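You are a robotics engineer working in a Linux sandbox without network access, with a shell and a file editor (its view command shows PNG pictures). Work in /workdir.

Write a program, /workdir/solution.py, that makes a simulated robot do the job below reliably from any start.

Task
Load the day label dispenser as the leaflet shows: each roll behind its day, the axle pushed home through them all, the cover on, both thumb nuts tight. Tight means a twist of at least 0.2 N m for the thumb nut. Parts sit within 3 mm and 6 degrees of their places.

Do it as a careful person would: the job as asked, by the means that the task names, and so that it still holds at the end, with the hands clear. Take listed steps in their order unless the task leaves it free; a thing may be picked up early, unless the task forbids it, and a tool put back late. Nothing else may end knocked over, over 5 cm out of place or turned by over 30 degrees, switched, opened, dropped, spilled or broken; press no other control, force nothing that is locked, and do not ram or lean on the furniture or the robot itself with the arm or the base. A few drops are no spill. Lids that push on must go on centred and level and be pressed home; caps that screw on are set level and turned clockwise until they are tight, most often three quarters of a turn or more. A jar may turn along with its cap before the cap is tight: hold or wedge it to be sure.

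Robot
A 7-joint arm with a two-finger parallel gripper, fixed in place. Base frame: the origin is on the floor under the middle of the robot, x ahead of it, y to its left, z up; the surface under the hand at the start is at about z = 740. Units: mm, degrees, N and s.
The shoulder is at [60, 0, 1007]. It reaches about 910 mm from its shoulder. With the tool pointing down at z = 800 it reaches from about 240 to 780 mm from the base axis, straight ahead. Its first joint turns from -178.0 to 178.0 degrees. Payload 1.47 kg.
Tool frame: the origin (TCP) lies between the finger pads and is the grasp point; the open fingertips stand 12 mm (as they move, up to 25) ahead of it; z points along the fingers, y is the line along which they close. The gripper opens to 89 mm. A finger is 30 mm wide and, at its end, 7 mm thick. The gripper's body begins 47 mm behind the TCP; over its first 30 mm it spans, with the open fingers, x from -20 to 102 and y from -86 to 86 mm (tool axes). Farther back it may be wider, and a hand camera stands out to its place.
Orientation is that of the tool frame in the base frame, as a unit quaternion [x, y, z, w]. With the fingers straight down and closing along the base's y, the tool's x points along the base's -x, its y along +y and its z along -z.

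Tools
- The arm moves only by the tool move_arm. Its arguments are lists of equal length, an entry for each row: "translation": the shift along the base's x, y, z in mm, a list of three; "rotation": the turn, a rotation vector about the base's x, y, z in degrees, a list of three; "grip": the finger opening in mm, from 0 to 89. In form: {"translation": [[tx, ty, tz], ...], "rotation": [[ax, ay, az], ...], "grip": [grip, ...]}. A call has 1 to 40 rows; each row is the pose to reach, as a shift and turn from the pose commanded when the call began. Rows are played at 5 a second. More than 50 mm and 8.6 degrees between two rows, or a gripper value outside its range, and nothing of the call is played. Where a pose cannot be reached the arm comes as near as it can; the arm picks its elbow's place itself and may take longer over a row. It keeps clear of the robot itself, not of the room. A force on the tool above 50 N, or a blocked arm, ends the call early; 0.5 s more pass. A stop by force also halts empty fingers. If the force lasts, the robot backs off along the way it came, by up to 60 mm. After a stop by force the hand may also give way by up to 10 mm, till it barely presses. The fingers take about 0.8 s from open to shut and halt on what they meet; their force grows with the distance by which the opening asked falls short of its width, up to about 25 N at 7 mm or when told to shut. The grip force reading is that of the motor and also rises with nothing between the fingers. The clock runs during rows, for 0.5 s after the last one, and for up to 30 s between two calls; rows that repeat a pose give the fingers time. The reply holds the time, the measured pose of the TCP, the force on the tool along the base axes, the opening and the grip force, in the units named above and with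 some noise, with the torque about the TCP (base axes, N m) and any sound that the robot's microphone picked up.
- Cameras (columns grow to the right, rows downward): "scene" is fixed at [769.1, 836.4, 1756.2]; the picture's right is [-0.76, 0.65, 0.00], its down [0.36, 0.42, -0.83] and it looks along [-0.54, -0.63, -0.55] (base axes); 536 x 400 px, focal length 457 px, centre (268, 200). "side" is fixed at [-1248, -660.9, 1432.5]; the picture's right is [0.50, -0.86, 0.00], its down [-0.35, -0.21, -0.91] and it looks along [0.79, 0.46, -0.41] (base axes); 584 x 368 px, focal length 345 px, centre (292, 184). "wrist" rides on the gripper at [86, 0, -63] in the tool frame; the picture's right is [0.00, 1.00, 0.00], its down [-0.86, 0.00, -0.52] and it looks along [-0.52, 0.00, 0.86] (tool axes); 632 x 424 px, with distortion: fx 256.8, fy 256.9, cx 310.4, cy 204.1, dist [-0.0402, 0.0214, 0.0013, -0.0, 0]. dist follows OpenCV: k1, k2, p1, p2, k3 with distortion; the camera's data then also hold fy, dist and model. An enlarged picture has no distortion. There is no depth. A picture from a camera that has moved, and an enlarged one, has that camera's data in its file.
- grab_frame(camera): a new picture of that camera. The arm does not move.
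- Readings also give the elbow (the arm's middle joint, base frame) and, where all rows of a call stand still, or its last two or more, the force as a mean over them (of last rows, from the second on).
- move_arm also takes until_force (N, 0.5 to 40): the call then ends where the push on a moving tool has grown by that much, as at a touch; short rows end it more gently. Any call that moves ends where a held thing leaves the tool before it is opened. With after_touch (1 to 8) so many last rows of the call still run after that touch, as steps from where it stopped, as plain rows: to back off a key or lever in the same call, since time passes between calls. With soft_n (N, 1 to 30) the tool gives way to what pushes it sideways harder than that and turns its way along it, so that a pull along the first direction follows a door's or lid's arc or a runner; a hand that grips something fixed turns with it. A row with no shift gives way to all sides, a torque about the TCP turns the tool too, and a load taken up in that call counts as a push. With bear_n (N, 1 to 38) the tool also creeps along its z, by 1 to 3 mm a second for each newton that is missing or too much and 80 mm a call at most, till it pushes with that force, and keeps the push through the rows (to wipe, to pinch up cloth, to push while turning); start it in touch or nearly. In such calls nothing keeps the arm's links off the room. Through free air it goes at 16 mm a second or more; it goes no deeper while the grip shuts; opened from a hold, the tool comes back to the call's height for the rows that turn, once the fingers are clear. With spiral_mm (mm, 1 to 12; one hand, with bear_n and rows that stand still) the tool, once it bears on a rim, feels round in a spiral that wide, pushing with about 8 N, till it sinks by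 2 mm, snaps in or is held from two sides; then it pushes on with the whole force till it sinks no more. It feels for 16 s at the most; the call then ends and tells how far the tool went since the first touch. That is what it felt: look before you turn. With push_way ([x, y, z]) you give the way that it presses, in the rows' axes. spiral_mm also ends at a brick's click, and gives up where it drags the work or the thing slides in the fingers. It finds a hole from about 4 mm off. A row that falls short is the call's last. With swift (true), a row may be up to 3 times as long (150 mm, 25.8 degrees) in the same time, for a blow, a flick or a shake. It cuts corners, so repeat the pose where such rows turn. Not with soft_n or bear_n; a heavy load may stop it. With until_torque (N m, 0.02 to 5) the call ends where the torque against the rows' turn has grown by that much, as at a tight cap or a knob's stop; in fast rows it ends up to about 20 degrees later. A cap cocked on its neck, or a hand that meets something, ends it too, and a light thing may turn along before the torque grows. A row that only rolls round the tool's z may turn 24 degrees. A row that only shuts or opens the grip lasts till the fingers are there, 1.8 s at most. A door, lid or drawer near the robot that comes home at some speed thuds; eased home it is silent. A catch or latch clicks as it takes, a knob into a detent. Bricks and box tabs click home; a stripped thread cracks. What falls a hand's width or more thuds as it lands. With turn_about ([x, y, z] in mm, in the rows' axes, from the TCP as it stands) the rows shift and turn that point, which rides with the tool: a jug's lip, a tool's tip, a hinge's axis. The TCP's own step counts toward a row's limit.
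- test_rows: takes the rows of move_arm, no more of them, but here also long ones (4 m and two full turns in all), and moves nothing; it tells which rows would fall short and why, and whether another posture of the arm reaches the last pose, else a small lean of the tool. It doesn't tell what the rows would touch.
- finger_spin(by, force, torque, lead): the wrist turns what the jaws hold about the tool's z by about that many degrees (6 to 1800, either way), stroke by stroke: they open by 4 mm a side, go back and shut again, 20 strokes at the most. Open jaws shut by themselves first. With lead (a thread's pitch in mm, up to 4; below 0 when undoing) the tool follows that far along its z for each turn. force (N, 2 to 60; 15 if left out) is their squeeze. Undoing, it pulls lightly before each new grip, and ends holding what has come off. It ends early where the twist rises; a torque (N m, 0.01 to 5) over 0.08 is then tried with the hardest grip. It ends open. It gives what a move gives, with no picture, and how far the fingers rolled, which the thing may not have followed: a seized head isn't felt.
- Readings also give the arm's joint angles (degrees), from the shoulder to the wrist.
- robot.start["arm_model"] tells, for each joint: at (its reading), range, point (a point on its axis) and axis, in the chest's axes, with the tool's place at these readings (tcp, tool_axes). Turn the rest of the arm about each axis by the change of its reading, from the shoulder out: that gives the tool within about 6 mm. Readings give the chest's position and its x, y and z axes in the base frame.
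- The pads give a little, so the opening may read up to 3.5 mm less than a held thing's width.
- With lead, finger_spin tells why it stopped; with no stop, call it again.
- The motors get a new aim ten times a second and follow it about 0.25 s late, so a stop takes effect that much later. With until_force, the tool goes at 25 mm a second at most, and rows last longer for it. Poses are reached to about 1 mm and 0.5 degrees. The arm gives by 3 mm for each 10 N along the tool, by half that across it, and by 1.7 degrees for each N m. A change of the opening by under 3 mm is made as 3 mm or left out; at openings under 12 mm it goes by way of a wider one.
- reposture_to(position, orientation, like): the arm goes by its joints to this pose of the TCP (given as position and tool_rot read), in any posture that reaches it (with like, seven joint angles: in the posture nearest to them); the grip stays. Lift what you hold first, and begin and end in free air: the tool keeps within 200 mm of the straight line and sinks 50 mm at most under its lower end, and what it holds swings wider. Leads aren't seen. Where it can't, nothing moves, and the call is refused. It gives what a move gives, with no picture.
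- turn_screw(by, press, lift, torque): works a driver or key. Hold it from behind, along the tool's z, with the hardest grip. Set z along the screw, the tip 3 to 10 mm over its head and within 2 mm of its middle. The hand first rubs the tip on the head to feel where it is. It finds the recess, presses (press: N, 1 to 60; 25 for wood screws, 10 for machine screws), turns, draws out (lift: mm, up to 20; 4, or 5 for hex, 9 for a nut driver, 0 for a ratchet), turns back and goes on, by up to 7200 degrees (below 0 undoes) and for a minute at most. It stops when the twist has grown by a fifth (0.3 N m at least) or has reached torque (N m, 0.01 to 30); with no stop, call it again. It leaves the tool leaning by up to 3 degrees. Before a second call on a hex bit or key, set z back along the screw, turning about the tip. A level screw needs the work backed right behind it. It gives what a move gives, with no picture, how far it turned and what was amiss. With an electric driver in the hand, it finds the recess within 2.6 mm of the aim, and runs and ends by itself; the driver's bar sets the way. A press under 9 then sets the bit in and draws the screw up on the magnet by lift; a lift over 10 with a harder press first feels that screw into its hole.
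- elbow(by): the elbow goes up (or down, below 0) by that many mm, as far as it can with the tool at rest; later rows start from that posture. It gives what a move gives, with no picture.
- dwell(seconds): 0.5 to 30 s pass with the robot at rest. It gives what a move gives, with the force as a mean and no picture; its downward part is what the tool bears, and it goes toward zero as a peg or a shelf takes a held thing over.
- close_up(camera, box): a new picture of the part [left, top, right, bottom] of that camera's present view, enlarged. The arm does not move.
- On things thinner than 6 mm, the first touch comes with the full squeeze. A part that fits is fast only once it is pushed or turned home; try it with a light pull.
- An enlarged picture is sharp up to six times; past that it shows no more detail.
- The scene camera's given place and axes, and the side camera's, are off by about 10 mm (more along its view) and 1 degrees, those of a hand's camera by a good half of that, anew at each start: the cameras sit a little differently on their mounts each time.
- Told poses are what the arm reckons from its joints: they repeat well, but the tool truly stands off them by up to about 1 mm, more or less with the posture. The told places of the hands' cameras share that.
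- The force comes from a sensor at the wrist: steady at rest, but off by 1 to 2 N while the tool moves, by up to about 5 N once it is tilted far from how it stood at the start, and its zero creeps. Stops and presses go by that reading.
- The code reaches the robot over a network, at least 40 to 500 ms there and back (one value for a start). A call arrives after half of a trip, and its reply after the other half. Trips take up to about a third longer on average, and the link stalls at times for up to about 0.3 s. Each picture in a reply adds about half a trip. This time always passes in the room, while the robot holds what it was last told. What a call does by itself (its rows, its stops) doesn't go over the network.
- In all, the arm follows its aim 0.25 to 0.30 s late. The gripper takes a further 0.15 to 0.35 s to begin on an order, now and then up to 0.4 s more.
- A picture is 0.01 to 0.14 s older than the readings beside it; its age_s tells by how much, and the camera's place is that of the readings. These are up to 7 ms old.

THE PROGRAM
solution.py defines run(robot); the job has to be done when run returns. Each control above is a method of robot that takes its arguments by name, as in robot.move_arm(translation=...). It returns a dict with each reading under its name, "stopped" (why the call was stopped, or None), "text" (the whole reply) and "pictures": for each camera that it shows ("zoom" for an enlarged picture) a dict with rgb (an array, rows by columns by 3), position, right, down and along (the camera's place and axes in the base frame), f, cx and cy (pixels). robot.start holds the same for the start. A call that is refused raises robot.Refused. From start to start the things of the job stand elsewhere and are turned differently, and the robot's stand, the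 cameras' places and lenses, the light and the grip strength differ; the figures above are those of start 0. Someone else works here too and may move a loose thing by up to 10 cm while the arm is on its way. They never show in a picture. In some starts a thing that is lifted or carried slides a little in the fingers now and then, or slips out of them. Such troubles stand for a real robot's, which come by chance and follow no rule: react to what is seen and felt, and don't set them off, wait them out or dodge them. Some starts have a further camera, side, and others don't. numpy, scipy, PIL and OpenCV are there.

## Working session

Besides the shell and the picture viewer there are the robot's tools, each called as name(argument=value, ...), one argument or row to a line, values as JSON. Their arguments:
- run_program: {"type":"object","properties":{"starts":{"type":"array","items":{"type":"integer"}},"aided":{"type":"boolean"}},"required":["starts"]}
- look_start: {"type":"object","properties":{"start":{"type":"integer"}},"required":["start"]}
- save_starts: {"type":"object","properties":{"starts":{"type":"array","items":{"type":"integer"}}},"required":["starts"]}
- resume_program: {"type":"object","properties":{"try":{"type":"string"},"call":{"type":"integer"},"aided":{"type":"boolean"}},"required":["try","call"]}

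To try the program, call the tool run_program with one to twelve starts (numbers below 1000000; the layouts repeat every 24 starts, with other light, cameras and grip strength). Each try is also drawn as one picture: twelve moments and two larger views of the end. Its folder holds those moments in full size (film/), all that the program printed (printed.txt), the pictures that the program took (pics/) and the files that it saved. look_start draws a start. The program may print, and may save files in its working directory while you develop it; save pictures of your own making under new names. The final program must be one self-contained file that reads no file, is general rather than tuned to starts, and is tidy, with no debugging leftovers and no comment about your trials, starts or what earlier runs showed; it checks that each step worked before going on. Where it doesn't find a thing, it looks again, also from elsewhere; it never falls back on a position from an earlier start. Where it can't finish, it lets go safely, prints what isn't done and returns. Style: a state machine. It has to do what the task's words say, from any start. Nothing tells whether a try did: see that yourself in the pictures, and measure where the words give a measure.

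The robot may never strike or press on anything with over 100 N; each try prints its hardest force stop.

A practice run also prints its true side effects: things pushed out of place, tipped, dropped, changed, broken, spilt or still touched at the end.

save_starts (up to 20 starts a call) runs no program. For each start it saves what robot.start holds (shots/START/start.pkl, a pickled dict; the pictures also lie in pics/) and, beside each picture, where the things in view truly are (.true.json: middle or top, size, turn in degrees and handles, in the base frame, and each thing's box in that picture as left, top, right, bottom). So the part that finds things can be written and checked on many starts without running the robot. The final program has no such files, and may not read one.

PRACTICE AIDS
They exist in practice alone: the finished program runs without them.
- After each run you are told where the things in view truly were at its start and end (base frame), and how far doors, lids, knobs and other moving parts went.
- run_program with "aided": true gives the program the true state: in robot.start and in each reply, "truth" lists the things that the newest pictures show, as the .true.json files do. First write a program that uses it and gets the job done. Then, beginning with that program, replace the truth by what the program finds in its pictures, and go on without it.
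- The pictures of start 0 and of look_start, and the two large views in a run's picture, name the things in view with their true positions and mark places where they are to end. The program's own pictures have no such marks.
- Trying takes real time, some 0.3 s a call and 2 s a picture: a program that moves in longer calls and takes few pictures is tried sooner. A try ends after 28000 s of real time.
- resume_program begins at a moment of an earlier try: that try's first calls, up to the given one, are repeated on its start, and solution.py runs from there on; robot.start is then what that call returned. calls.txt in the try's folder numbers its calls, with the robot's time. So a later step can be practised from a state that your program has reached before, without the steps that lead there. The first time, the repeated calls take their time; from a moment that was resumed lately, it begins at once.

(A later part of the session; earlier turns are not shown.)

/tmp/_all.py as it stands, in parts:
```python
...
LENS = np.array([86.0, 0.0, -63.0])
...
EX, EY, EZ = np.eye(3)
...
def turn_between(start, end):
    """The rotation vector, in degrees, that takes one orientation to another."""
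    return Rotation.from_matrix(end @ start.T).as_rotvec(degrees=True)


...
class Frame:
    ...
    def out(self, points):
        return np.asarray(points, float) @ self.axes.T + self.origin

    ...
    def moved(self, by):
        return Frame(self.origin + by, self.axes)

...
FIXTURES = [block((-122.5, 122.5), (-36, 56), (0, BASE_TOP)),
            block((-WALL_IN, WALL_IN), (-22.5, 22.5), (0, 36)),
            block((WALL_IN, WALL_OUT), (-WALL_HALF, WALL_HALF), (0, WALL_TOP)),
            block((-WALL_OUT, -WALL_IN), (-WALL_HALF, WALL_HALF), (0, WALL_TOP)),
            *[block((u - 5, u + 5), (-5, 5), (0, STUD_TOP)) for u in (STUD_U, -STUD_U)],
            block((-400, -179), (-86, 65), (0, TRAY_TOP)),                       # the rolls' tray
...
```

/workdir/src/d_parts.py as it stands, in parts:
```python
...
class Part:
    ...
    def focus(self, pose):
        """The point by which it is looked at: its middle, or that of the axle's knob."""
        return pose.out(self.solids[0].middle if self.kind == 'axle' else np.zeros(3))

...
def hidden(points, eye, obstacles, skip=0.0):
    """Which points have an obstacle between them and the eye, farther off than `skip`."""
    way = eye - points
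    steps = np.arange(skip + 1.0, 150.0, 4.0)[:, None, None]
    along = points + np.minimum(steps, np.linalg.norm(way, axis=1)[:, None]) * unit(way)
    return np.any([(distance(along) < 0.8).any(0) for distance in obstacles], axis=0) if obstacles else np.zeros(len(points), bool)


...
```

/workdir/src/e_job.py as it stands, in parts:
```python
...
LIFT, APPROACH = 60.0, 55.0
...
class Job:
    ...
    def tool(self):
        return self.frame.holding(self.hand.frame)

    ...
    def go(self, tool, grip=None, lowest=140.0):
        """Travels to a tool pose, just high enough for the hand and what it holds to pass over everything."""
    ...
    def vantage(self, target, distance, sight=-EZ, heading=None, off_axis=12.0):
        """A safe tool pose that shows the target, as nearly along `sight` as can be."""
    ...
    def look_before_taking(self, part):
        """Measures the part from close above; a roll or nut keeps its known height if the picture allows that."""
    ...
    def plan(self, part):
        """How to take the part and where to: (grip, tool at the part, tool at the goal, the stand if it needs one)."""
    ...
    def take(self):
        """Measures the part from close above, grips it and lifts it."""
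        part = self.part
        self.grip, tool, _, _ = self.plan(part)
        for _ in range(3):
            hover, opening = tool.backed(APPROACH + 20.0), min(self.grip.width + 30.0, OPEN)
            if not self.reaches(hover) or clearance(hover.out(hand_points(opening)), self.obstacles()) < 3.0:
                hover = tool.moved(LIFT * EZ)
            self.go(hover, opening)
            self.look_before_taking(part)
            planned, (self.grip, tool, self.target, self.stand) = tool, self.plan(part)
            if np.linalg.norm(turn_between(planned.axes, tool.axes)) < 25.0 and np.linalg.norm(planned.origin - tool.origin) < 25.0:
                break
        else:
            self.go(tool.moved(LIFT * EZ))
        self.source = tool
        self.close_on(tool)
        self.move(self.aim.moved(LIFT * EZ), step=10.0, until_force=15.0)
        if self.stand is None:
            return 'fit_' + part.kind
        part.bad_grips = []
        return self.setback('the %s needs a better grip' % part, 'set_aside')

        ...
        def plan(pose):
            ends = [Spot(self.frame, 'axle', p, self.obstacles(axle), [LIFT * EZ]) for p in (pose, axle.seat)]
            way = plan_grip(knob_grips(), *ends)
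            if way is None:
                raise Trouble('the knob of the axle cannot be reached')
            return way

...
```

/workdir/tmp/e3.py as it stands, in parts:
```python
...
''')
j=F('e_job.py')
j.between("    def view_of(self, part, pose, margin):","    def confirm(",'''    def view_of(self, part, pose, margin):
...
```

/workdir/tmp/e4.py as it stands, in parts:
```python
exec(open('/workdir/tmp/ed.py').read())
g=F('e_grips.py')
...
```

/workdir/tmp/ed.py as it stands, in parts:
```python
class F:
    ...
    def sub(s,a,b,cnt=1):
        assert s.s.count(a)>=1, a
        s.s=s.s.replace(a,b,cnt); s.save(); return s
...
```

```bash
cd /workdir && cat lg.sh tl.sh tmp/s.py && cat src/dev.py && grep -n -E "STATE|TROUBLE|CHECKPOINT|Setback|DROP" runs/053_start41/log.txt | head -150
```

```text
#!/bin/bash
# lg.sh 022_1 [pattern]
r=$(ls -d runs/${1/_/_start}); grep -E "${2:-MEASURE|TROUBLE|twists|frame}" $r/log.txt | cut -c1-${3:-190}
#!/bin/bash
# tl.sh 029_1 [from-pattern] [n]
r=$(ls -d runs/${1/_/_start}); grep -v "TRUE\|CHECKPOINT" $r/log.txt | sed -n "/${2:-.}/,\$p" | sed "s/{'until_force': \([0-9.]*\)}/uf\1/; s/  */ /g; s/stopped in row/row/" | cut -c1-${4:-170} | head -${3:-60}
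exec(open('tmp/ld.py').read())
like='-l' in sys.argv; A=[a for a in sys.argv[1:] if a!='-l']; fs=[]
for a in A:
    if '_' in a: run=glob.glob('runs/'+a.replace('_','_start'))[0]
    else: fs.append('%s/w%04d.pk'%(run,int(a)))
show(fs,like=like)


# ---- development only ----
import pickle, time, traceback, sys, os, glob, builtins
np.set_printoptions(precision=2, suppress=True, linewidth=160)
_log = open('log.txt', 'w', buffering=1)
say = builtins.print
def print(*a, **k):
    say(*a, file=_log, **k)
class Spy:
    def __init__(s, robot):
        s._r = robot; s.start = robot.start; s.Refused = robot.Refused; s.truth = {}; s.n = 0; s.t = 0; s.last = robot.start; s.verbose = True
        s.take(robot.start)
    def take(s, r):
        nuts = 0
        for t in r.get('truth') or []:
            k = t['name']
            if k == 'thumb nut':
                k = k + str(nuts); nuts += 1
            s.truth[k] = t
        s.fresh = r.get('truth')
        if 't' in r: s.t = r['t']; s.last = r
    def __getattr__(s, k):
        f = getattr(s._r, k)
        def call(**kw):
            r = f(**kw); s.n += 1; s.take(r)
            if 'elbow' in r and k not in ('close_up', 'grab_frame'):
                W = np.array(r['position']) - 247 * Rotation.from_quat(r['tool_rot']).as_matrix()[:, 2] - SHOULDER; E = np.array(r['elbow']) - SHOULDER
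                A = axis_frame([0, 0, 0], W).into(E); sw = np.degrees(np.arctan2(A[1], A[2]))
                if k == 'elbow' or abs(sw - getattr(s, '_sw', 0) if '_sw' in s.__dict__ else sw) > 20: print('   SWIVEL %d %.0f' % (s.n, sw), r['joint angles']); s._sw = sw
            if k not in ('close_up', 'grab_frame', 'test_rows'):
                extra = {a: b for a, b in r.items() if a not in ('stopped', 'text', 't', 'position', 'tool_rot', 'force', 'moment', 'grip_width', 'grip_force', 'joint angles', 'elbow', "joints allow a turn about the tool's z of", 'chest position', 'chest axes', 'truth', 'pictures', 'mean force')}
                if s.verbose or extra or r['stopped']:
                    J = JOB[0]
                    p = np.array(r['position']); F = np.array(r.get('mean force', r['force'])); M = np.array(r['moment'])
                    if J and J.frame is not None: p = J.frame.into(p); F = F @ J.frame.axes; M = M @ J.frame.axes
                    o = {a: b for a, b in kw.items() if a not in ('translation', 'rotation', 'grip', 'push_way', 'position', 'orientation', 'like')}
                    print(f"   [{s.n} t={s.t}] {k if k != 'move_arm' else len(kw['grip'])} {o or ''} p={p.round(1)} F={F.round(1)} M={M} w={r['grip_width']} gf={r['grip_force']} j={[int(a) for a in r['joint angles']]}", (r['stopped'] or '').replace('the force on the tool changed by as much as was asked', 'TOUCH').split('; the commanded')[0], {a: b for a, b in extra.items() if not a.startswith('stop')} or '', 'SHORT' if 'out of reach' in r['text'] else '')
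            return r
        return call
JOB = [None]; TAG = ['']; EXTRA = [None]
_look = Eye.look
def look(self, points=None):
    v = _look(self, points)
    J = JOB[0]; v.n = self.robot.n; v.truth = self.robot.fresh
    fr = lambda f: None if f is None else (f.origin, f.axes)
    ok, jpg = cv2.imencode('.png', v.rgb[..., ::-1])
    pickle.dump(dict(png=jpg, f=v.f, centre=v.centre, told=fr(v.told), tool=fr(v.tool), opening=v.opening, mount=fr(self.mount), frame=fr(J.frame), truth=self.robot.fresh, tag=TAG[0], inD=True, tint=self.tint, extra=EXTRA[0], parts=flat(J.parts), within=fr(self.within)), open('w%04d.pk' % self.robot.n, 'wb'))
    return v
Eye.look = look
def truth_frame(th):
    red = np.array(th['red label roll']['centre']); br = np.array(th['brown label roll']['centre'])
    h = round(heading_of(br - red) / 45) * 45
    o = red + 374 * level(h) - 35 * level(h + 90); o[2] = 740
    return flat_frame(o, h)
def tell(J, *names):
    for t in J.robot.fresh or []:
        if any(n in t['name'] for n in names):
            print('   TRUE', t['name'], J.frame.into(t['centre']).round(1), 'yaw', round(wrap(t['yaw'] - J.frame.heading), 1), 'tilt', t['tilt'], t['foot_top_z'], ('pitch %.1f' % axle_pitch(t)) if 'axle' in t['name'] else '', {k: v for k, v in t.items() if k not in ('name', 'centre', 'size', 'yaw', 'tilt', 'foot_top_z')} or '')
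def peek(J, *names):
    """fresh truth of everything via the scene camera"""
    J.robot.grab_frame(camera='scene'); tell(J, *names)
def flat(o):
    if isinstance(o, Frame): return ('F', o.origin, o.axes)
    if isinstance(o, dict): return {k: flat(v) for k, v in o.items()}
    if isinstance(o, list): return [flat(v) for v in o]
    if type(o).__name__ == 'Part': return ('P', flat(dict(o.__dict__, bad_grips=[])))
    return o
def unflat(o):
    if isinstance(o, tuple) and len(o) == 3 and isinstance(o[0], str) and o[0] == 'F': return Frame(o[1], o[2])
    if isinstance(o, tuple) and len(o) == 2 and isinstance(o[0], str) and o[0] == 'P':
        p = Part.__new__(Part); p.__dict__.update(unflat(o[1])); return p
    if isinstance(o, dict): return {k: unflat(v) for k, v in o.items()}
    if isinstance(o, list): return [unflat(v) for v in o]
    return o
def checkpoint(J, state):
    J.hand.note(J.robot.move_arm(translation=[[0, 0, 0]], rotation=[[0, 0, 0]], grip=[J.hand.grip]))
    d = dict(ip=J.parts.index(J.part) if J.part else None, job=flat({k: v for k, v in J.__dict__.items() if k not in ('robot', 'hand', 'eye', 'setbacks', 'traces', 'grip')}), eye=flat({k: v for k, v in J.eye.__dict__.items() if k not in ('robot', 'hand')}),
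             aim=(J.hand.aim_p, J.hand.aim_R, J.hand.grip), n=J.robot.n, state=state, t=J.robot.t, p=J.hand.p, truth=J.robot.truth)
    pickle.dump(d, open('c%04d.ck' % J.robot.n, 'wb')); print('CHECKPOINT', state, J.robot.n, J.robot.t)
def make(robot):
    robot.start.setdefault('arm_model', pickle.load(open('/workdir/tmp/model0.pk', 'rb')))
    robot = Spy(robot)
    if robot.start['t'] < 1:
        J = Job(robot); JOB[0] = J; return J, 'locate'
    best = None
    for f in sorted(glob.glob('/workdir/runs/*/c*.ck'), reverse=True):
        d = pickle.load(open(f, 'rb'))
        e = abs(d['t'] - robot.start['t']) * 0.02 + np.abs(d['p'] - robot.start['position']).max()
        if best is None or e < best[0]: best = (e, f, d)
    e, f, d = best; say('resume from', f, e)
    J = Job.__new__(Job); JOB[0] = J; J.robot = robot; J.hand = Hand(robot); J.hand.aim_p, J.hand.aim_R, J.hand.grip = d['aim']
    J.eye = Eye.__new__(Eye); J.eye.__dict__.update(unflat(d['eye'])); J.eye.robot, J.eye.hand = robot, J.hand
    J.__dict__.update(unflat(d['job'])); J.axle, J.cover = J.parts[7:9]; J.setbacks = {}; J.traces = []; J.__dict__.setdefault('inspected', True); [(p.__dict__.setdefault('lost_at', None), p.__dict__.setdefault('bad_grips', []), p.__dict__.setdefault('missed_at', []), p.__dict__.setdefault('cramped', False)) for p in J.parts]; J.part = J.parts[d['ip']] if d['ip'] is not None else None; robot.n = d['n']; robot.truth = {**d['truth'], **robot.truth}
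    return J, d['state']
def axle_pitch(t):
    ext = t['foot_top_z'][1] - t['foot_top_z'][0]; tilt = np.radians(t['tilt'])
    ps = np.radians(np.arange(0, 30, 0.05)); r = np.arccos(np.clip(np.cos(tilt) / np.cos(ps), -1, 1))
    return np.degrees(ps[np.abs(262 * np.sin(ps) + 22 * np.cos(ps) * (np.abs(np.cos(r)) + np.sin(r)) - ext).argmin()])
_measure = Job.measure
def measure(self, part, guess, view, *a, **k):
    f = 'w%04d.pk' % view.n; d = pickle.load(open(f, 'rb')); d['tag'] = '%s %s' % (STATE[0], part)
    d['extra'] = flat(dict(kind=part.kind, name=part.name, guess=guess, a=list(a), k=k)); pickle.dump(d, open(f, 'wb'))
    pose, share = _measure(self, part, guess, view, *a, **k)
    key = {'roll': part.name + ' label', 'axle': 'axle', 'cover': 'cover', 'nut': 'thumb'}[part.kind]
    T = [t for t in self.robot.fresh or [] if key in t['name']]
    s = ''
    if T:
        t = min(T, key=lambda t: np.linalg.norm(self.frame.into(t['centre']) - pose.origin))
        s = 'err %s true yaw %.1f tilt %s' % ((pose.origin - self.frame.into(t['centre'])).round(1), wrap(t['yaw'] - self.frame.heading), t['tilt'])
    print('  MEASURE w%04d' % self.robot.n, part, 'q %.2f' % share, pose.origin.round(1), 'moved', (pose.origin - guess.origin).round(1), part.turn_onto(guess, pose).round(1), 'h %.1f z %.1f' % (pose.heading, np.degrees(np.arcsin(pose.axes[2, 0]))), s)
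    TAG[0] = STATE[0]; EXTRA[0] = None
    return pose, share
Job.measure = measure
STATE = ['']
def final(J):
    T = J.robot.truth
    if not all(p.done for p in J.parts) or 'clear cover' not in T: return
    J.go(J.vantage(np.array([-60.0, 0, 50]), 330.0, (0.2, 0.4, -1)), OPEN); J.eye.look(); T = J.robot.truth
    nuts = sorted((J.frame.into(t['centre']) for t in J.robot.fresh if 'thumb' in t['name']), key=lambda p: p[0])
    if len(nuts) < 2: print('FINAL nuts unseen'); return
    o = (nuts[0] + nuts[1]) / 2 - NUT_Z * EZ
    e = lambda k, p: J.frame.into(T[k]['centre']) - o - p.seat.origin
    rolls = np.array([e(p.name + ' label roll', p) for p in J.parts[:7]])
    print('FINAL rolls', np.abs(rolls).max(0).round(1), 'axle', e('axle rod', J.axle).round(1), 'cover', e('clear cover', J.cover).round(1))

_anyhow = fit_anyhow
def fit_anyhow(part, place, views, obstacles):
    J = JOB[0]; t0 = time.process_time(); pose, share = _anyhow(part, place, views, obstacles)
    pickle.dump(dict(ns=[v.n for v in views], place=flat(place), kind=part.kind, name=part.name), open('x%04d.ex' % J.robot.n, 'wb'))
    key = part.name + ' label' if part.kind == 'roll' else part.kind if part.kind != 'nut' else 'thumb'
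    T = [t for v in views for t in v.truth or [] if key in t['name']]; s = ''
    if T:
        t = min(T, key=lambda t: np.linalg.norm(J.frame.into(t['centre']) - pose.origin))
        s = 'err %s true yaw %.1f tilt %s' % ((pose.origin - J.frame.into(t['centre'])).round(1), wrap(t['yaw'] - J.frame.heading), t['tilt'])
    print('  EXAMINE', [v.n for v in views], part, 'q %.2f' % share, pose.origin.round(1), 'h %.0f tilt %.0f' % (pose.heading, np.degrees(np.arccos(pose.axes[2, 2 if part.kind == 'cover' else 0]))), s, '%.1fs' % (time.process_time() - t0))
    return pose, share
1:STATE locate None t=0
4:STATE calibrate None t=8
7:STATE choose None t=47
8:CHECKPOINT survey 22 48.7
9:STATE survey blue roll t=49
23:STATE choose blue roll t=60
25:CHECKPOINT take 40 61.9
26:STATE take blue roll t=62
34:STATE fit_roll blue roll t=82
38:DROP blue roll row 11 of 15 [ 27. -14. 165.] w 0.0
39:TROUBLE fit_roll blue roll dropped
55:Setback: dropped.
56:STATE recover blue roll t=91
60:STATE choose blue roll t=94
61:CHECKPOINT survey 53 94.6
62:STATE survey blue roll t=95
92:STATE search blue roll t=143
100:STATE choose blue roll t=162
102:CHECKPOINT take 108 164.9
103:STATE take blue roll t=165
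111:STATE fit_roll blue roll t=183
119:STATE check blue roll t=204
122:STATE choose blue roll t=207
124:CHECKPOINT take 124 207.8
125:STATE take yellow roll t=208
133:STATE fit_roll yellow roll t=222
137:DROP yellow roll row 1 of 12 [-234.  -52.  140.] w 0.0
138:TROUBLE fit_roll yellow roll dropped
151:Setback: dropped.
152:STATE recover yellow roll t=230
157:STATE choose yellow roll t=236
158:CHECKPOINT survey 138 236.4
159:STATE survey yellow roll t=236
170:STATE search yellow roll t=242
178:STATE choose yellow roll t=268
180:CHECKPOINT take 160 270.8
181:STATE take yellow roll t=271
189:STATE fit_roll yellow roll t=285
197:STATE check yellow roll t=304
200:STATE choose yellow roll t=306
202:CHECKPOINT take 176 307.5
203:STATE take red roll t=308
211:STATE fit_roll red roll t=323
215:DROP red roll row 9 of 15 [-97. -20. 165.] w 0.0
216:TROUBLE fit_roll red roll dropped
232:Setback: dropped.
233:STATE recover red roll t=334
237:STATE choose red roll t=336
238:CHECKPOINT survey 189 337.3
239:STATE survey red roll t=337
264:STATE search red roll t=374
272:STATE choose red roll t=392
274:CHECKPOINT take 235 394.9
275:STATE take red roll t=395
283:Setback: the red roll needs a better grip.
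284:STATE set_aside red roll t=418
293:CHECKPOINT take 249 440.1
294:STATE take red roll t=440
302:STATE fit_roll red roll t=454
311:STATE check red roll t=474
314:STATE choose red roll t=477
316:CHECKPOINT take 266 477.7
317:STATE take brown roll t=478
325:STATE fit_roll brown roll t=492
329:DROP brown roll row 6 of 9 [-36.   0. 165.] w 0.0
330:TROUBLE fit_roll brown roll dropped
346:Setback: dropped.
347:STATE recover brown roll t=501
352:STATE choose brown roll t=506
353:CHECKPOINT survey 280 507.1
354:STATE survey brown roll t=507
379:STATE search brown roll t=553
387:STATE choose brown roll t=572
389:CHECKPOINT take 327 575.1
390:STATE take brown roll t=575
393:TROUBLE take brown roll the brown roll is no longer where it was
394:Setback: the brown roll is no longer where it was.
395:STATE recover brown roll t=585
400:STATE choose brown roll t=590
401:CHECKPOINT survey 334 591.2
402:STATE survey brown roll t=591
420:STATE search brown roll t=636
429:STATE choose brown roll t=655
431:CHECKPOINT take 373 657.5
432:STATE take brown roll t=658
435:TROUBLE take brown roll the brown roll is no longer where it was
436:Setback: the brown roll is no longer where it was.
437:STATE recover brown roll t=667
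442:STATE choose brown roll t=673
443:CHECKPOINT survey 380 673.9
444:STATE survey brown roll t=674
465:STATE search brown roll t=719
474:STATE choose brown roll t=736
476:CHECKPOINT take 421 739.3
477:STATE take brown roll t=739
480:TROUBLE take brown roll the brown roll is no longer where it was
481:Setback: the brown roll is no longer where it was.
482:STATE recover brown roll t=749
487:STATE choose brown roll t=755
488:CHECKPOINT survey 428 756.0
489:STATE survey brown roll t=756
511:STATE search brown roll t=802
520:STATE choose brown roll t=819
522:CHECKPOINT take 470 821.2
523:STATE take brown roll t=821
527:TROUBLE take brown roll the brown roll is no longer where it was
528:Setback: the brown roll is no longer where it was.
529:STATE recover brown roll t=831
534:STATE choose brown roll t=837
535:CHECKPOINT survey 477 837.7
536:STATE survey brown roll t=838
553:STATE search brown roll t=884
561:STATE choose brown roll t=901
563:CHECKPOINT take 517 904.0
564:STATE take brown roll t=904
567:TROUBLE take brown roll the brown roll is no longer where it was
568:Setback: the brown roll is no longer where it was.
569:STATE recover brown roll t=914
574:STATE choose brown roll t=920
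575:CHECKPOINT survey 524 920.4
576:STATE survey brown roll t=920
595:STATE search brown roll t=964
603:STATE choose brown roll t=982
605:CHECKPOINT take 565 984.5
606:STATE take brown roll t=984
609:TROUBLE take brown roll the brown roll is no longer where it was
610:Setback: the brown roll is no longer where it was.
613:STATE choose brown roll t=998
615:CHECKPOINT take 570 998.6
616:STATE take green roll t=999
624:STATE fit_roll green roll t=1016
628:DROP green roll row 3 of 12 [-263.  -55.  165.] w 0.0
629:TROUBLE fit_roll green roll dropped
642:Setback: dropped.
643:STATE recover green roll t=1024
647:STATE choose green roll t=1026
648:CHECKPOINT survey 583 1027.2
649:STATE survey green roll t=1027
671:STATE search green roll t=1073
680:STATE choose green roll t=1090
682:CHECKPOINT take 629 1093.3
683:STATE take green roll t=1093
691:Setback: the green roll needs a better grip.
692:STATE set_aside green roll t=1113
701:CHECKPOINT take 642 1133.2
702:STATE take green roll t=1133
712:STATE fit_roll green roll t=1154
720:STATE check green roll t=1174
723:STATE choose green roll t=1176
725:CHECKPOINT take 659 1177.4
```

```bash
cd /workdir && sed -n '379,393p;420,435p' runs/053_start41/log.txt | cut -c1-220; python3 tmp/s.py 053_41 320 322 324 329 375
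```

```text
STATE search brown roll t=553
   [320 t=558.5] 21  p=[-95.3  22.9 197.8] F=[ 0.4 -0.4  0.3] M=[ 0.02  0.05 -0.01] w=88.9 gf=0.0 j=[-88, 24, 28, 93, -2, 68, 73]   
   SWIVEL 322 -23 [-87.9, 33.0, 42.7, 84.1, -27.5, 80.5, -26.5]
   [322 t=564.9] 27  p=[-71.8   9.7 197.9] F=[-0.1  0.1  0.1] M=[-0.04 -0.02 -0.01] w=88.9 gf=0.0 j=[-87, 33, 42, 84, -27, 80, -26]   
   [324 t=570.3] 22  p=[-104.    70.5  189.2] F=[ 0.4 -0.1  0.8] M=[ 0.06  0.04 -0.03] w=88.9 gf=0.1 j=[-149, 20, 85, 126, -13, 36, -117]   
   SWIVEL 326 -10 [-143.7, 9.8, 77.6, 126.8, 4.9, 35.2, -131.1]
   [326 t=571.8] elbow {'by': 300.0} p=[-103.9   70.4  189.1] F=[ 0.4 -0.3  0.6] M=[ 0.06  0.04 -0.02] w=88.9 gf=0.0 j=[-143, 9, 77, 126, 4, 35, -131]  {'out of reach, approached as far as the arm can': 'row 1'} SHORT
  EXAMINE [321, 323, 325] brown roll q 0.90 [-80.4  24.4  42.3] h 92 tilt 24 err [1.5 0.7 0.6] true yaw -54.1 tilt 156 2.5s
STATE choose brown roll t=572
   [327 t=575.1] 1  p=[-104.    70.5  189.1] F=[ 0.4 -0.1  0.6] M=[ 0.05  0.04 -0.02] w=88.9 gf=0.1 j=[-143, 9, 77, 126, 4, 35, -131]   
CHECKPOINT take 327 575.1
STATE take brown roll t=575
   [328 t=584.6] 37  p=[-137.6   22.4  124.3] F=[ 0.7 -1.5  0.6] M=[0.16 0.16 0.13] w=81.9 gf=0.0 j=[-93, 48, 26, 70, 11, 86, 19]   
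  MEASURE w0329 brown roll q 0.00 [-80.4  24.4  42.3] moved [0. 0. 0.] [0. 0. 0.] h 92.4 z 66.3 err [1.5 0.7 0.6] true yaw -54.1 tilt 156
TROUBLE take brown roll the brown roll is no longer where it was
STATE search brown roll t=636
   SWIVEL 365 -12 [-89.3, 24.2, 29.2, 94.4, -2.4, 67.1, 74.4]
   [365 t=640.5] 19  p=[-93.7  23.6 190.8] F=[ 0.3 -0.3  0.2] M=[0.03 0.04 0.  ] w=88.9 gf=0.1 j=[-89, 24, 29, 94, -2, 67, 74]   
   [366 t=641.5] 2  p=[-94.   22.9 193. ] F=[ 0.3 -0.1  0.2] M=[ 0.01  0.04 -0.01] w=88.9 gf=0.1 j=[-89, 24, 29, 94, -1, 67, 74]   
   [368 t=647.9] 27  p=[-75.7  13.1 193. ] F=[-0.1  0.1 -0. ] M=[-0.01 -0.04 -0.02] w=88.9 gf=0.1 j=[-88, 33, 43, 85, -27, 79, -26]   
   [370 t=653.3] 22  p=[-107.1   67.6  184.4] F=[ 0.4 -0.   0.6] M=[ 0.03  0.04 -0.02] w=88.9 gf=0.1 j=[-147, 22, 82, 125, -17, 36, -115]   
   SWIVEL 372 -14 [-142.3, 13.3, 76.5, 126.2, -1.6, 34.7, -126.4]
   [372 t=654.7] elbow {'by': 300.0} p=[-107.4   67.6  184.4] F=[ 0.6 -0.1  0.5] M=[ 0.03  0.06 -0.04] w=88.9 gf=0.0 j=[-142, 13, 76, 126, -1, 34, -126]  {'out of reach, approached as far as the arm can': 'row 1'} SHORT
  EXAMINE [367, 369, 371] brown roll q 0.91 [-80.3  24.6  42.2] h 93 tilt 24 err [1.7 0.9 0.5] true yaw -54.1 tilt 156 2.0s
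STATE choose brown roll t=655
   [373 t=657.5] 1  p=[-107.2   67.6  184.3] F=[0.5 0.1 0.5] M=[ 0.01  0.05 -0.04] w=88.9 gf=0.0 j=[-142, 13, 76, 126, -1, 34, -126]   
CHECKPOINT take 373 657.5
STATE take brown roll t=658
   [374 t=667.2] 37  p=[-136.9   22.6  125.8] F=[ 0.8 -1.4  0.7] M=[0.13 0.16 0.12] w=81.9 gf=0.0 j=[-94, 49, 26, 69, 11, 86, 19]   
  MEASURE w0375 brown roll q 0.00 [-80.3  24.6  42.2] moved [0. 0. 0.] [0. 0. 0.] h 92.6 z 66.3 err [1.7 0.9 0.5] true yaw -54.1 tilt 156
TROUBLE take brown roll the brown roll is no longer where it wasTraceback (most recent call last):
  File "/workdir/tmp/s.py", line 6, in <module>
    show(fs,like=like)
    ~~~~^^^^^^^^^^^^^^
  File "<string>", line 74, in show
  File "<string>", line 24, in load
FileNotFoundError: [Errno 2] No such file or directory: 'runs/053_start41/w0320.pk'
```

```bash
cd /workdir && python3 tmp/s.py 053_41 321 323 325 329
```

```text
(no output)
```

View /workdir/tmp/a.png

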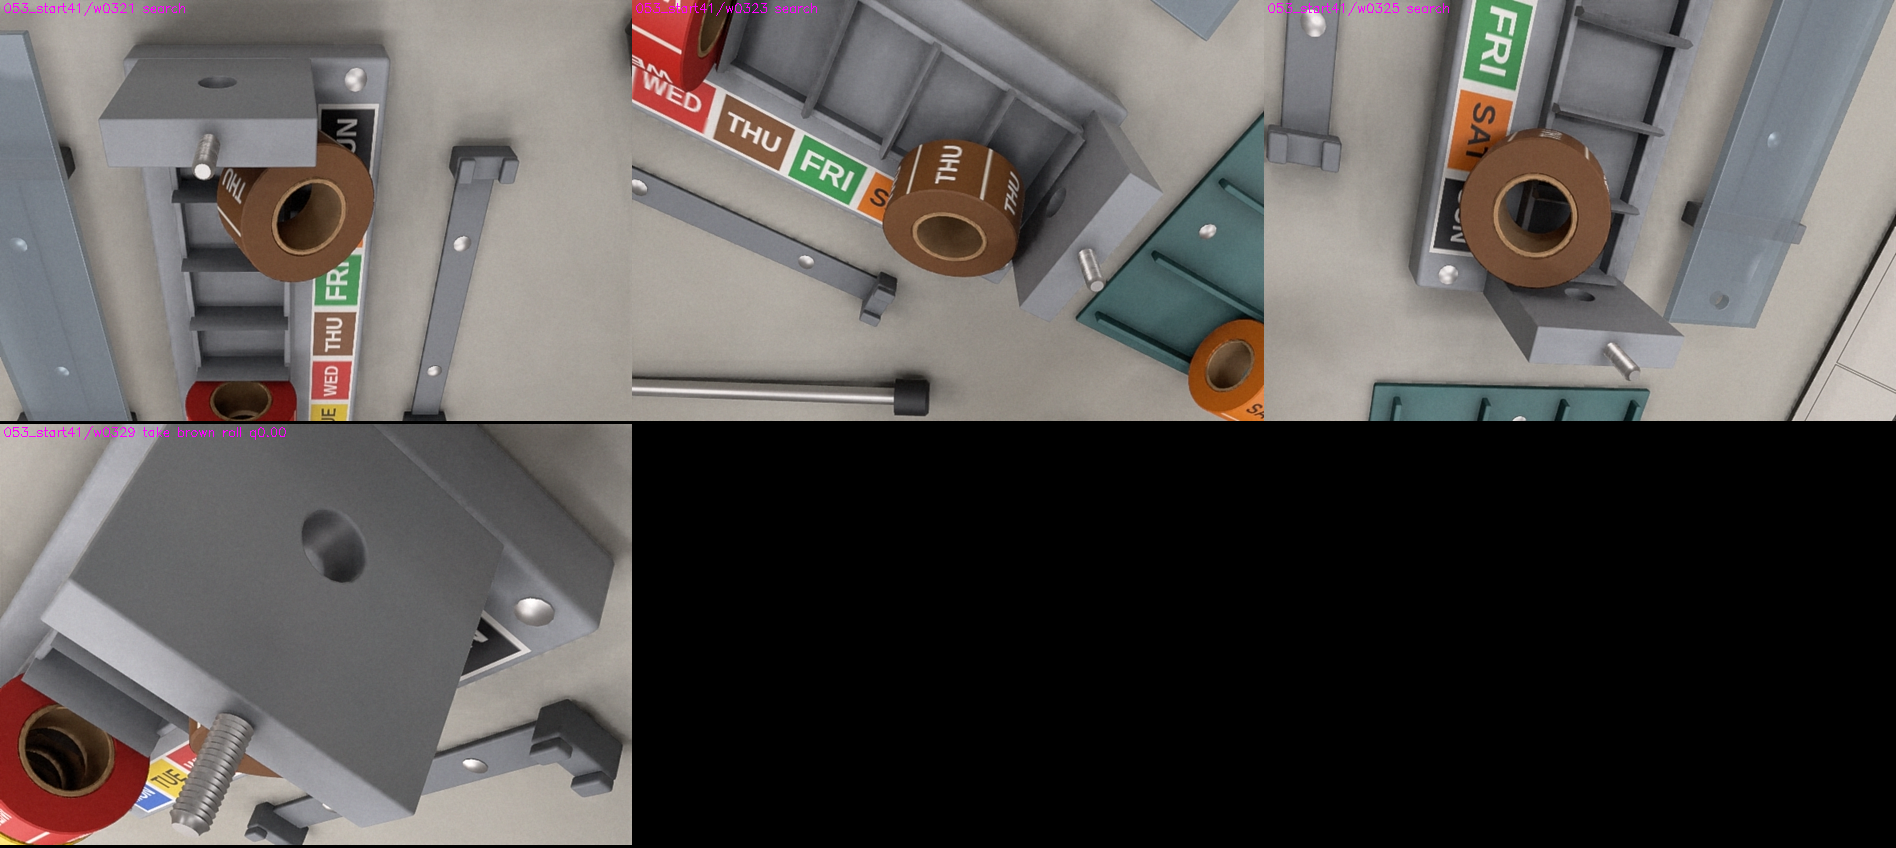

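```bash
cd /workdir && cat > tmp/e1.py <<'EOF'
exec(open('/workdir/tmp/ed.py').read())
f = F('e_job.py')
f.sub("""            self.go(hover, opening)
            self.look_before_taking(part)
            planned, (self.grip, tool, self.target, self.stand) = tool, self.plan(part)
            if np.linalg.norm(turn_between(planned.axes, tool.axes)) < 25.0 and np.linalg.norm(planned.origin - tool.origin) < 25.0:
                break
        else:
            self.go(tool.moved(LIFT * EZ))
""", """            screened = hidden(part.focus(part.pose)[None], hover.out(LENS), FIXTURES[2:4])[0]
            self.go(self.vantage(part.focus(part.pose), 200.0) if screened else hover, opening)
            self.look_before_taking(part)
            planned, (self.grip, tool, self.target, self.stand) = tool, self.plan(part)
            changed = max(np.linalg.norm(turn_between(planned.axes, tool.axes)), np.linalg.norm(planned.origin - tool.origin)) > 25.0
            if not changed:
                break
        if changed or screened:
            self.go(tool.moved(LIFT * EZ))
""")
EOF
python3 tmp/e1.py; cat tmp/ed.py; for r in 25 26 40; do grep -n "did not go down" runs/053_start$r/log.txt | grep TROUBLE; done
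```

```text
class F:
    def __init__(s,p): s.p='/workdir/src/'+p; s.s=open(s.p).read()
    def sub(s,a,b,cnt=1):
        assert s.s.count(a)>=1, a
        s.s=s.s.replace(a,b,cnt); s.save(); return s
    def between(s,a,b,new):
        i=s.s.index(a); j=s.s.index(b,i) if b else len(s.s)
        s.s=s.s[:i]+new+s.s[j:]; s.save(); return s
    def save(s): open(s.p,'w').write(s.s)
429:TROUBLE fit_roll brown roll the brown roll did not go down into its place
470:TROUBLE fit_roll brown roll the brown roll did not go down into its place
499:TROUBLE fit_roll brown roll the brown roll did not go down into its place
548:TROUBLE fit_roll brown roll the brown roll did not go down into its place
421:TROUBLE fit_roll brown roll the brown roll did not go down into its place
464:TROUBLE fit_roll brown roll the brown roll did not go down into its place
```

```bash
cd /workdir && sed -n '385,430p' runs/053_start25/log.txt | grep -v "^   TRUE" | cut -c1-200; sed -n '430,500p' runs/053_start25/log.txt | grep -E "STATE|MEASURE|TROUBLE|brown" | cut -c1-200
```

```text
   [324 t=632.8] reposture_to  p=[101.5  94.4 685.2] F=[ 0.1 -0.5  0.3] M=[ 0.08 -0.01 -0.06] w=88.8 gf=0.1 j=[132, 17, -120, 70, -30, 83, -9]   
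   [325 t=634.2] reposture_to  p=[109.4  49.4 625.3] F=[ 0.  -0.4  0.8] M=[ 0.09 -0.06 -0.03] w=88.8 gf=0.1 j=[110, 18, -101, 70, -24, 82, -8]   
   [326 t=636.4] reposture_to  p=[ 99.6   9.5 561.4] F=[ 0.1 -0.1  0.5] M=[ 0.05 -0.02 -0.01] w=88.8 gf=0.1 j=[88, 17, -81, 70, -20, 82, -6]   
   [327 t=637.8] reposture_to  p=[ 78.3 -20.9 502.4] F=[0.4 0.1 0.6] M=[0.01 0.01 0.  ] w=88.8 gf=0.1 j=[63, 15, -57, 70, -16, 82, -3]   
   [328 t=639.2] reposture_to  p=[ 51.7 -40.9 455.6] F=[-0.3  0.4  0.4] M=[-0.04 -0.05  0.04] w=88.8 gf=0.0 j=[43, 16, -42, 70, -9, 81, -3]   
   SWIVEL 329 6 [19.3, 15.2, -19.4, 70.3, -5.4, 80.5, -1.2]
   [329 t=640.7] reposture_to  p=[ 23.6 -50.3 429.9] F=[-0.4  0.5  0.1] M=[-0.05 -0.05  0.02] w=88.8 gf=0.1 j=[19, 15, -19, 70, -5, 80, -1]   
   [330 t=642.1] reposture_to  p=[ -2.6 -53.7 424.6] F=[0.1 0.1 0.3] M=[-0.    0.01  0.  ] w=88.8 gf=0.1 j=[-2, 14, 0, 70, 0, 79, 0]   
   [331 t=647.5] 23  p=[-30.   49.6 189.9] F=[-0.2  0.2  0. ] M=[-0.01 -0.02  0.  ] w=88.8 gf=0.0 j=[-5, -3, -2, 133, 12, 31, -118]   
   SWIVEL 333 0 [-5.8, -3.3, -2.3, 133.8, 12.3, 31.2, -118.9]
   [333 t=649.0] elbow {'by': 300.0} p=[-30.   49.6 190. ] F=[-0.2 -0.   0. ] M=[ 0.01 -0.02  0.01] w=88.8 gf=0.0 j=[-5, -3, -2, 133, 12, 31, -118]  {'out of reach, approached as far as the arm can': 
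  EXAMINE [318, 320, 332] brown roll q 0.94 [-7.9 -0.2 46.7] h -1 tilt 25 err [-0.7  1.   0.5] true yaw -167.0 tilt 26 1.8s
STATE choose brown roll t=649
   [334 t=651.7] 1  p=[-30.   49.6 190. ] F=[-0.2  0.1  0.1] M=[ 0.02 -0.05  0.02] w=88.8 gf=0.0 j=[-5, -3, -2, 133, 12, 31, -118]   
CHECKPOINT take 334 651.7
STATE take brown roll t=652
   [335 t=663.7] 40  p=[-34.3  13.9 140.3] F=[-0.1  0.2  0.2] M=[ 0.   -0.03  0.01] w=82.1 gf=0.1 j=[-2, 15, -11, 115, 31, 49, 67]   
   [336 t=664.7] 1  p=[-34.2  14.  140.3] F=[-0.2  0.2  0.2] M=[-0.04 -0.03  0.  ] w=82.1 gf=0.1 j=[-2, 15, -11, 115, 31, 49, 67]   
  MEASURE w0337 brown roll q 0.94 [-7.7 -0.5 46.3] moved [ 0.2 -0.2 -0.4] [-0.2 -0.   0.1] h -0.6 z 64.6 err [-0.5  0.8  0.1] true yaw -167.0 tilt 26
  MEASURE w0337 brown roll q 0.94 [-8.1 -0.4 46.7] moved [ 0. -0. -0.] [ 0.  0. -0.] h -0.6 z 64.6 err [-0.8  0.9  0.5] true yaw -167.0 tilt 26
   [338 t=671.4] 11  p=[-33.9 -14.7 142.8] F=[-0.1  0.1  0.5] M=[-0.01 -0.01  0.01] w=82.1 gf=0.0 j=[-5, 32, -9, 86, 22, 76, 57]   
  MEASURE w0339 brown roll q 0.94 [-7.6 -0.4 46.3] moved [ 0.5 -0.1 -0.5] [-0.2  0.   0.1] h -0.1 z 64.6 err [-0.4  0.8  0. ] true yaw -167.0 tilt 26
  MEASURE w0339 brown roll q 0.91 [-8.  -0.6 46.7] moved [ 0.1  0.  -0. ] [-0.  0.  0.] h -0.1 z 64.6 err [-0.8  0.7  0.5] true yaw -167.0 tilt 26
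   [340 t=677.1] 4  p=[-27.6 -11.8 124.2] F=[-0.3 -0.1  0.4] M=[-0.02 -0.02 -0.01] w=64.0 gf=0.1 j=[-4, 32, -9, 88, 22, 73, 57]   
   [341 t=680.6] 14 {'until_force': 5.0} p=[-9.2 -3.8 73.1] F=[-0.2 -0.   0.2] M=[-0.01 -0.02  0.  ] w=64.0 gf=0.0 j=[-3, 34, -8, 94, 23, 65, 56]   
   [342 t=682.6] 4  p=[-9.7 -3.5 72.7] F=[-0.2 -0.   0.4] M=[ 0.   -0.02  0.  ] w=52.1 gf=27.8 j=[-3, 34, -8, 94, 23, 65, 56]   
   [343 t=685.8] 6 {'until_force': 15.0} p=[ -9.8  -3.2 133.2] F=[-0.2 -0.1  0.1] M=[ 0.   -0.01 -0.01] w=52.1 gf=27.7 j=[-3, 29, -9, 91, 22, 72, 58]   
STATE fit_roll brown roll t=686
   [344 t=694.0] 37  p=[-23.6   0.3 142.6] F=[-0.2 -0.1 -0.1] M=[ 0.02 -0.01  0.02] w=52.1 gf=28.3 j=[-38, 32, 20, 95, 32, 72, -123]   
  MEASURE w0345 brown roll q 0.97 [ -1.5   0.7 129.5] moved [-0.8  0.4 -0.7] [ 0. -0. -0.] h 180.0 z -0.1 err [-0.2  1.   0.2] true yaw -137.0 tilt 91
   [346 t=695.7] 2  p=[-22.4   0.2 143.8] F=[-0.3 -0.2  0.2] M=[0.02 0.03 0.03] w=52.1 gf=27.6 j=[-38, 32, 21, 95, 32, 72, -123]   
   [347 t=702.4] 32 {'until_force': 3.0} p=[-23.4  -0.2  75.6] F=[-0.6 -0.3  0.3] M=[0.02 0.06 0.04] w=52.1 gf=27.8 j=[-36, 39, 20, 96, 32, 66, -127] stopped in row 30: TOUCH  
   [348 t=703.7] 12 {'until_force': 3.0} p=[-23.3  -0.4  75.6] F=[-1.7  0.2  0.6] M=[ 0.01  0.07 -0.02] w=52.1 gf=27.6 j=[-36, 39, 20, 96, 32, 65, -127] stopped in row 3: TOUCH  
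   [349 t=706.5] 10  p=[-22.3   0.3 143.1] F=[ 0.  -0.1 -0.2] M=[0.01 0.02 0.01] w=52.1 gf=27.7 j=[-38, 32, 21, 95, 32, 72, -123]   
  MEASURE w0350 brown roll q 0.96 [ -0.5   0.8 129.4] moved [-0.3  0.5 -0.4] [-0. -0. -0.] h 179.9 z 0.2 err [-0.3  1.   0.1] true yaw -125.0 tilt 91
   [351 t=708.1] 2  p=[-20.2   0.2 143.6] F=[ 0.   0.  -0.3] M=[-0.    0.02  0.01] w=52.1 gf=27.9 j=[-38, 32, 21, 96, 32, 72, -123]   
   [352 t=714.7] 32 {'until_force': 3.0} p=[-21.3  -0.4  76.4] F=[0.4 0.2 0.9] M=[ 0.02  0.14 -0.01] w=52.1 gf=27.2 j=[-37, 39, 20, 97, 32, 65, -127] stopped in row 29: TOUCH  
   [353 t=716.3] 12 {'until_force': 3.0} p=[-21.5  -0.6  76.3] F=[ 0.2 -0.1  1.2] M=[0.01 0.15 0.01] w=52.1 gf=27.8 j=[-37, 39, 20, 97, 32, 65, -127] stopped in row 4: TOUCH  
   [354 t=719.1] 10  p=[-20.3  -0.3 143.6] F=[-0.1 -0.1 -0.2] M=[0.01 0.01 0.01] w=52.1 gf=27.8 j=[-38, 32, 21, 95, 32, 72, -123]   
  MEASURE w0355 brown roll q 0.96 [  1.4   0.2 129.9] moved [ 0.   0.5 -0. ] [-0. -0. -0.] h 180.0 z 0.2 err [-0.3  0.5 -0.4] true yaw -124.0 tilt 90
   [356 t=720.7] 2  p=[-23.6  -0.2 143.3] F=[ 0.2 -0.3  0.1] M=[0.02 0.08 0.04] w=52.1 gf=27.8 j=[-38, 32, 21, 95, 32, 72, -123]   
   [357 t=727.6] 32 {'until_force': 3.0} p=[-24.2  -0.5  74.5] F=[-0.   0.5  1.3] M=[ 0.03  0.12 -0.01] w=52.1 gf=28.2 j=[-37, 39, 20, 96, 31, 65, -127] stopped in row 30: TOUCH  
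   [358 t=729.0] 10 {'until_force': 3.0} p=[-24.3  -0.6  74.5] F=[-0.1  0.5  0.7] M=[-0.03  0.12 -0.06] w=52.1 gf=27.8 j=[-37, 39, 20, 96, 31, 65, -127] stopped in row 4: TOUCH  
   [359 t=731.8] 10  p=[-23.9   0.  143.8] F=[ 0.1 -0.3  0. ] M=[0.05 0.05 0.04] w=52.1 gf=27.9 j=[-38, 32, 21, 95, 32, 72, -123]   
TROUBLE fit_roll brown roll the brown roll did not go down into its place
Setback: the brown roll did not go down into its place.
Setback: the brown roll did not go down into its place.
STATE recover brown roll t=732
STATE set_aside brown roll t=738
STATE take brown roll t=760
  MEASURE w0372 brown roll q 0.95 [-7.6 -0.2 46.2] moved [ 0.4  0.4 -0.6] [-0.   0.2  0. ] h 0.0 z 64.4 err [-0.3  1.1 -0.1] true yaw -168.0 tilt 27
  MEASURE w0372 brown roll q 0.92 [-8.1 -0.3 46.7] moved [ 0.1  0.  -0. ] [-0.  0.  0.] h 0.1 z 64.4 err [-0.8  1.   0.5] true yaw -168.0 tilt 27
STATE fit_roll brown roll t=778
  MEASURE w0378 brown roll q 0.97 [ -0.6   0.3 129.3] moved [-0.3  0.7 -0.6] [ 0. -0. -0.] h -179.9 z -0.1 err [-0.3  0.6  0. ] true yaw -108.0 tilt 91
  MEASURE w0383 brown roll q 0.97 [ -0.3   0.6 129.8] moved [-0.1  0.7 -0. ] [ 0. -0. -0.] h -180.0 z 0.1 err [-0.   0.9 -0.4] true yaw -99.0 tilt 90
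  MEASURE w0388 brown roll q 0.97 [  1.5   0.6 130.1] moved [-0.1  0.7 -0.1] [ 0. -0. -0.] h -180.0 z 0.1 err [-0.2  0.9 -0.1] true yaw -98.0 tilt 90
TROUBLE fit_roll brown roll the brown roll did not go down into its place
Setback: the brown roll did not go down into its place.
STATE recover brown roll t=824
STATE set_aside brown roll t=830
STATE take brown roll t=851
  MEASURE w0405 brown roll q 0.97 [-8.4 -0.1 46.6] moved [-0.3  0.2 -0.2] [ 0.1  0.  -0. ] h -0.1 z 64.4 err [-0.1  1.2  0.3] true yaw -167.0 tilt 27
  MEASURE w0405 brown roll q 0.97 [-8.4 -0.1 46.7] moved [ 0.  0. -0.] [ 0.  0. -0.] h -0.1 z 64.4 err [-0.2  1.2  0.5] true yaw -167.0 tilt 27
Setback: the brown roll needs a better grip.
STATE set_aside brown roll t=879
```

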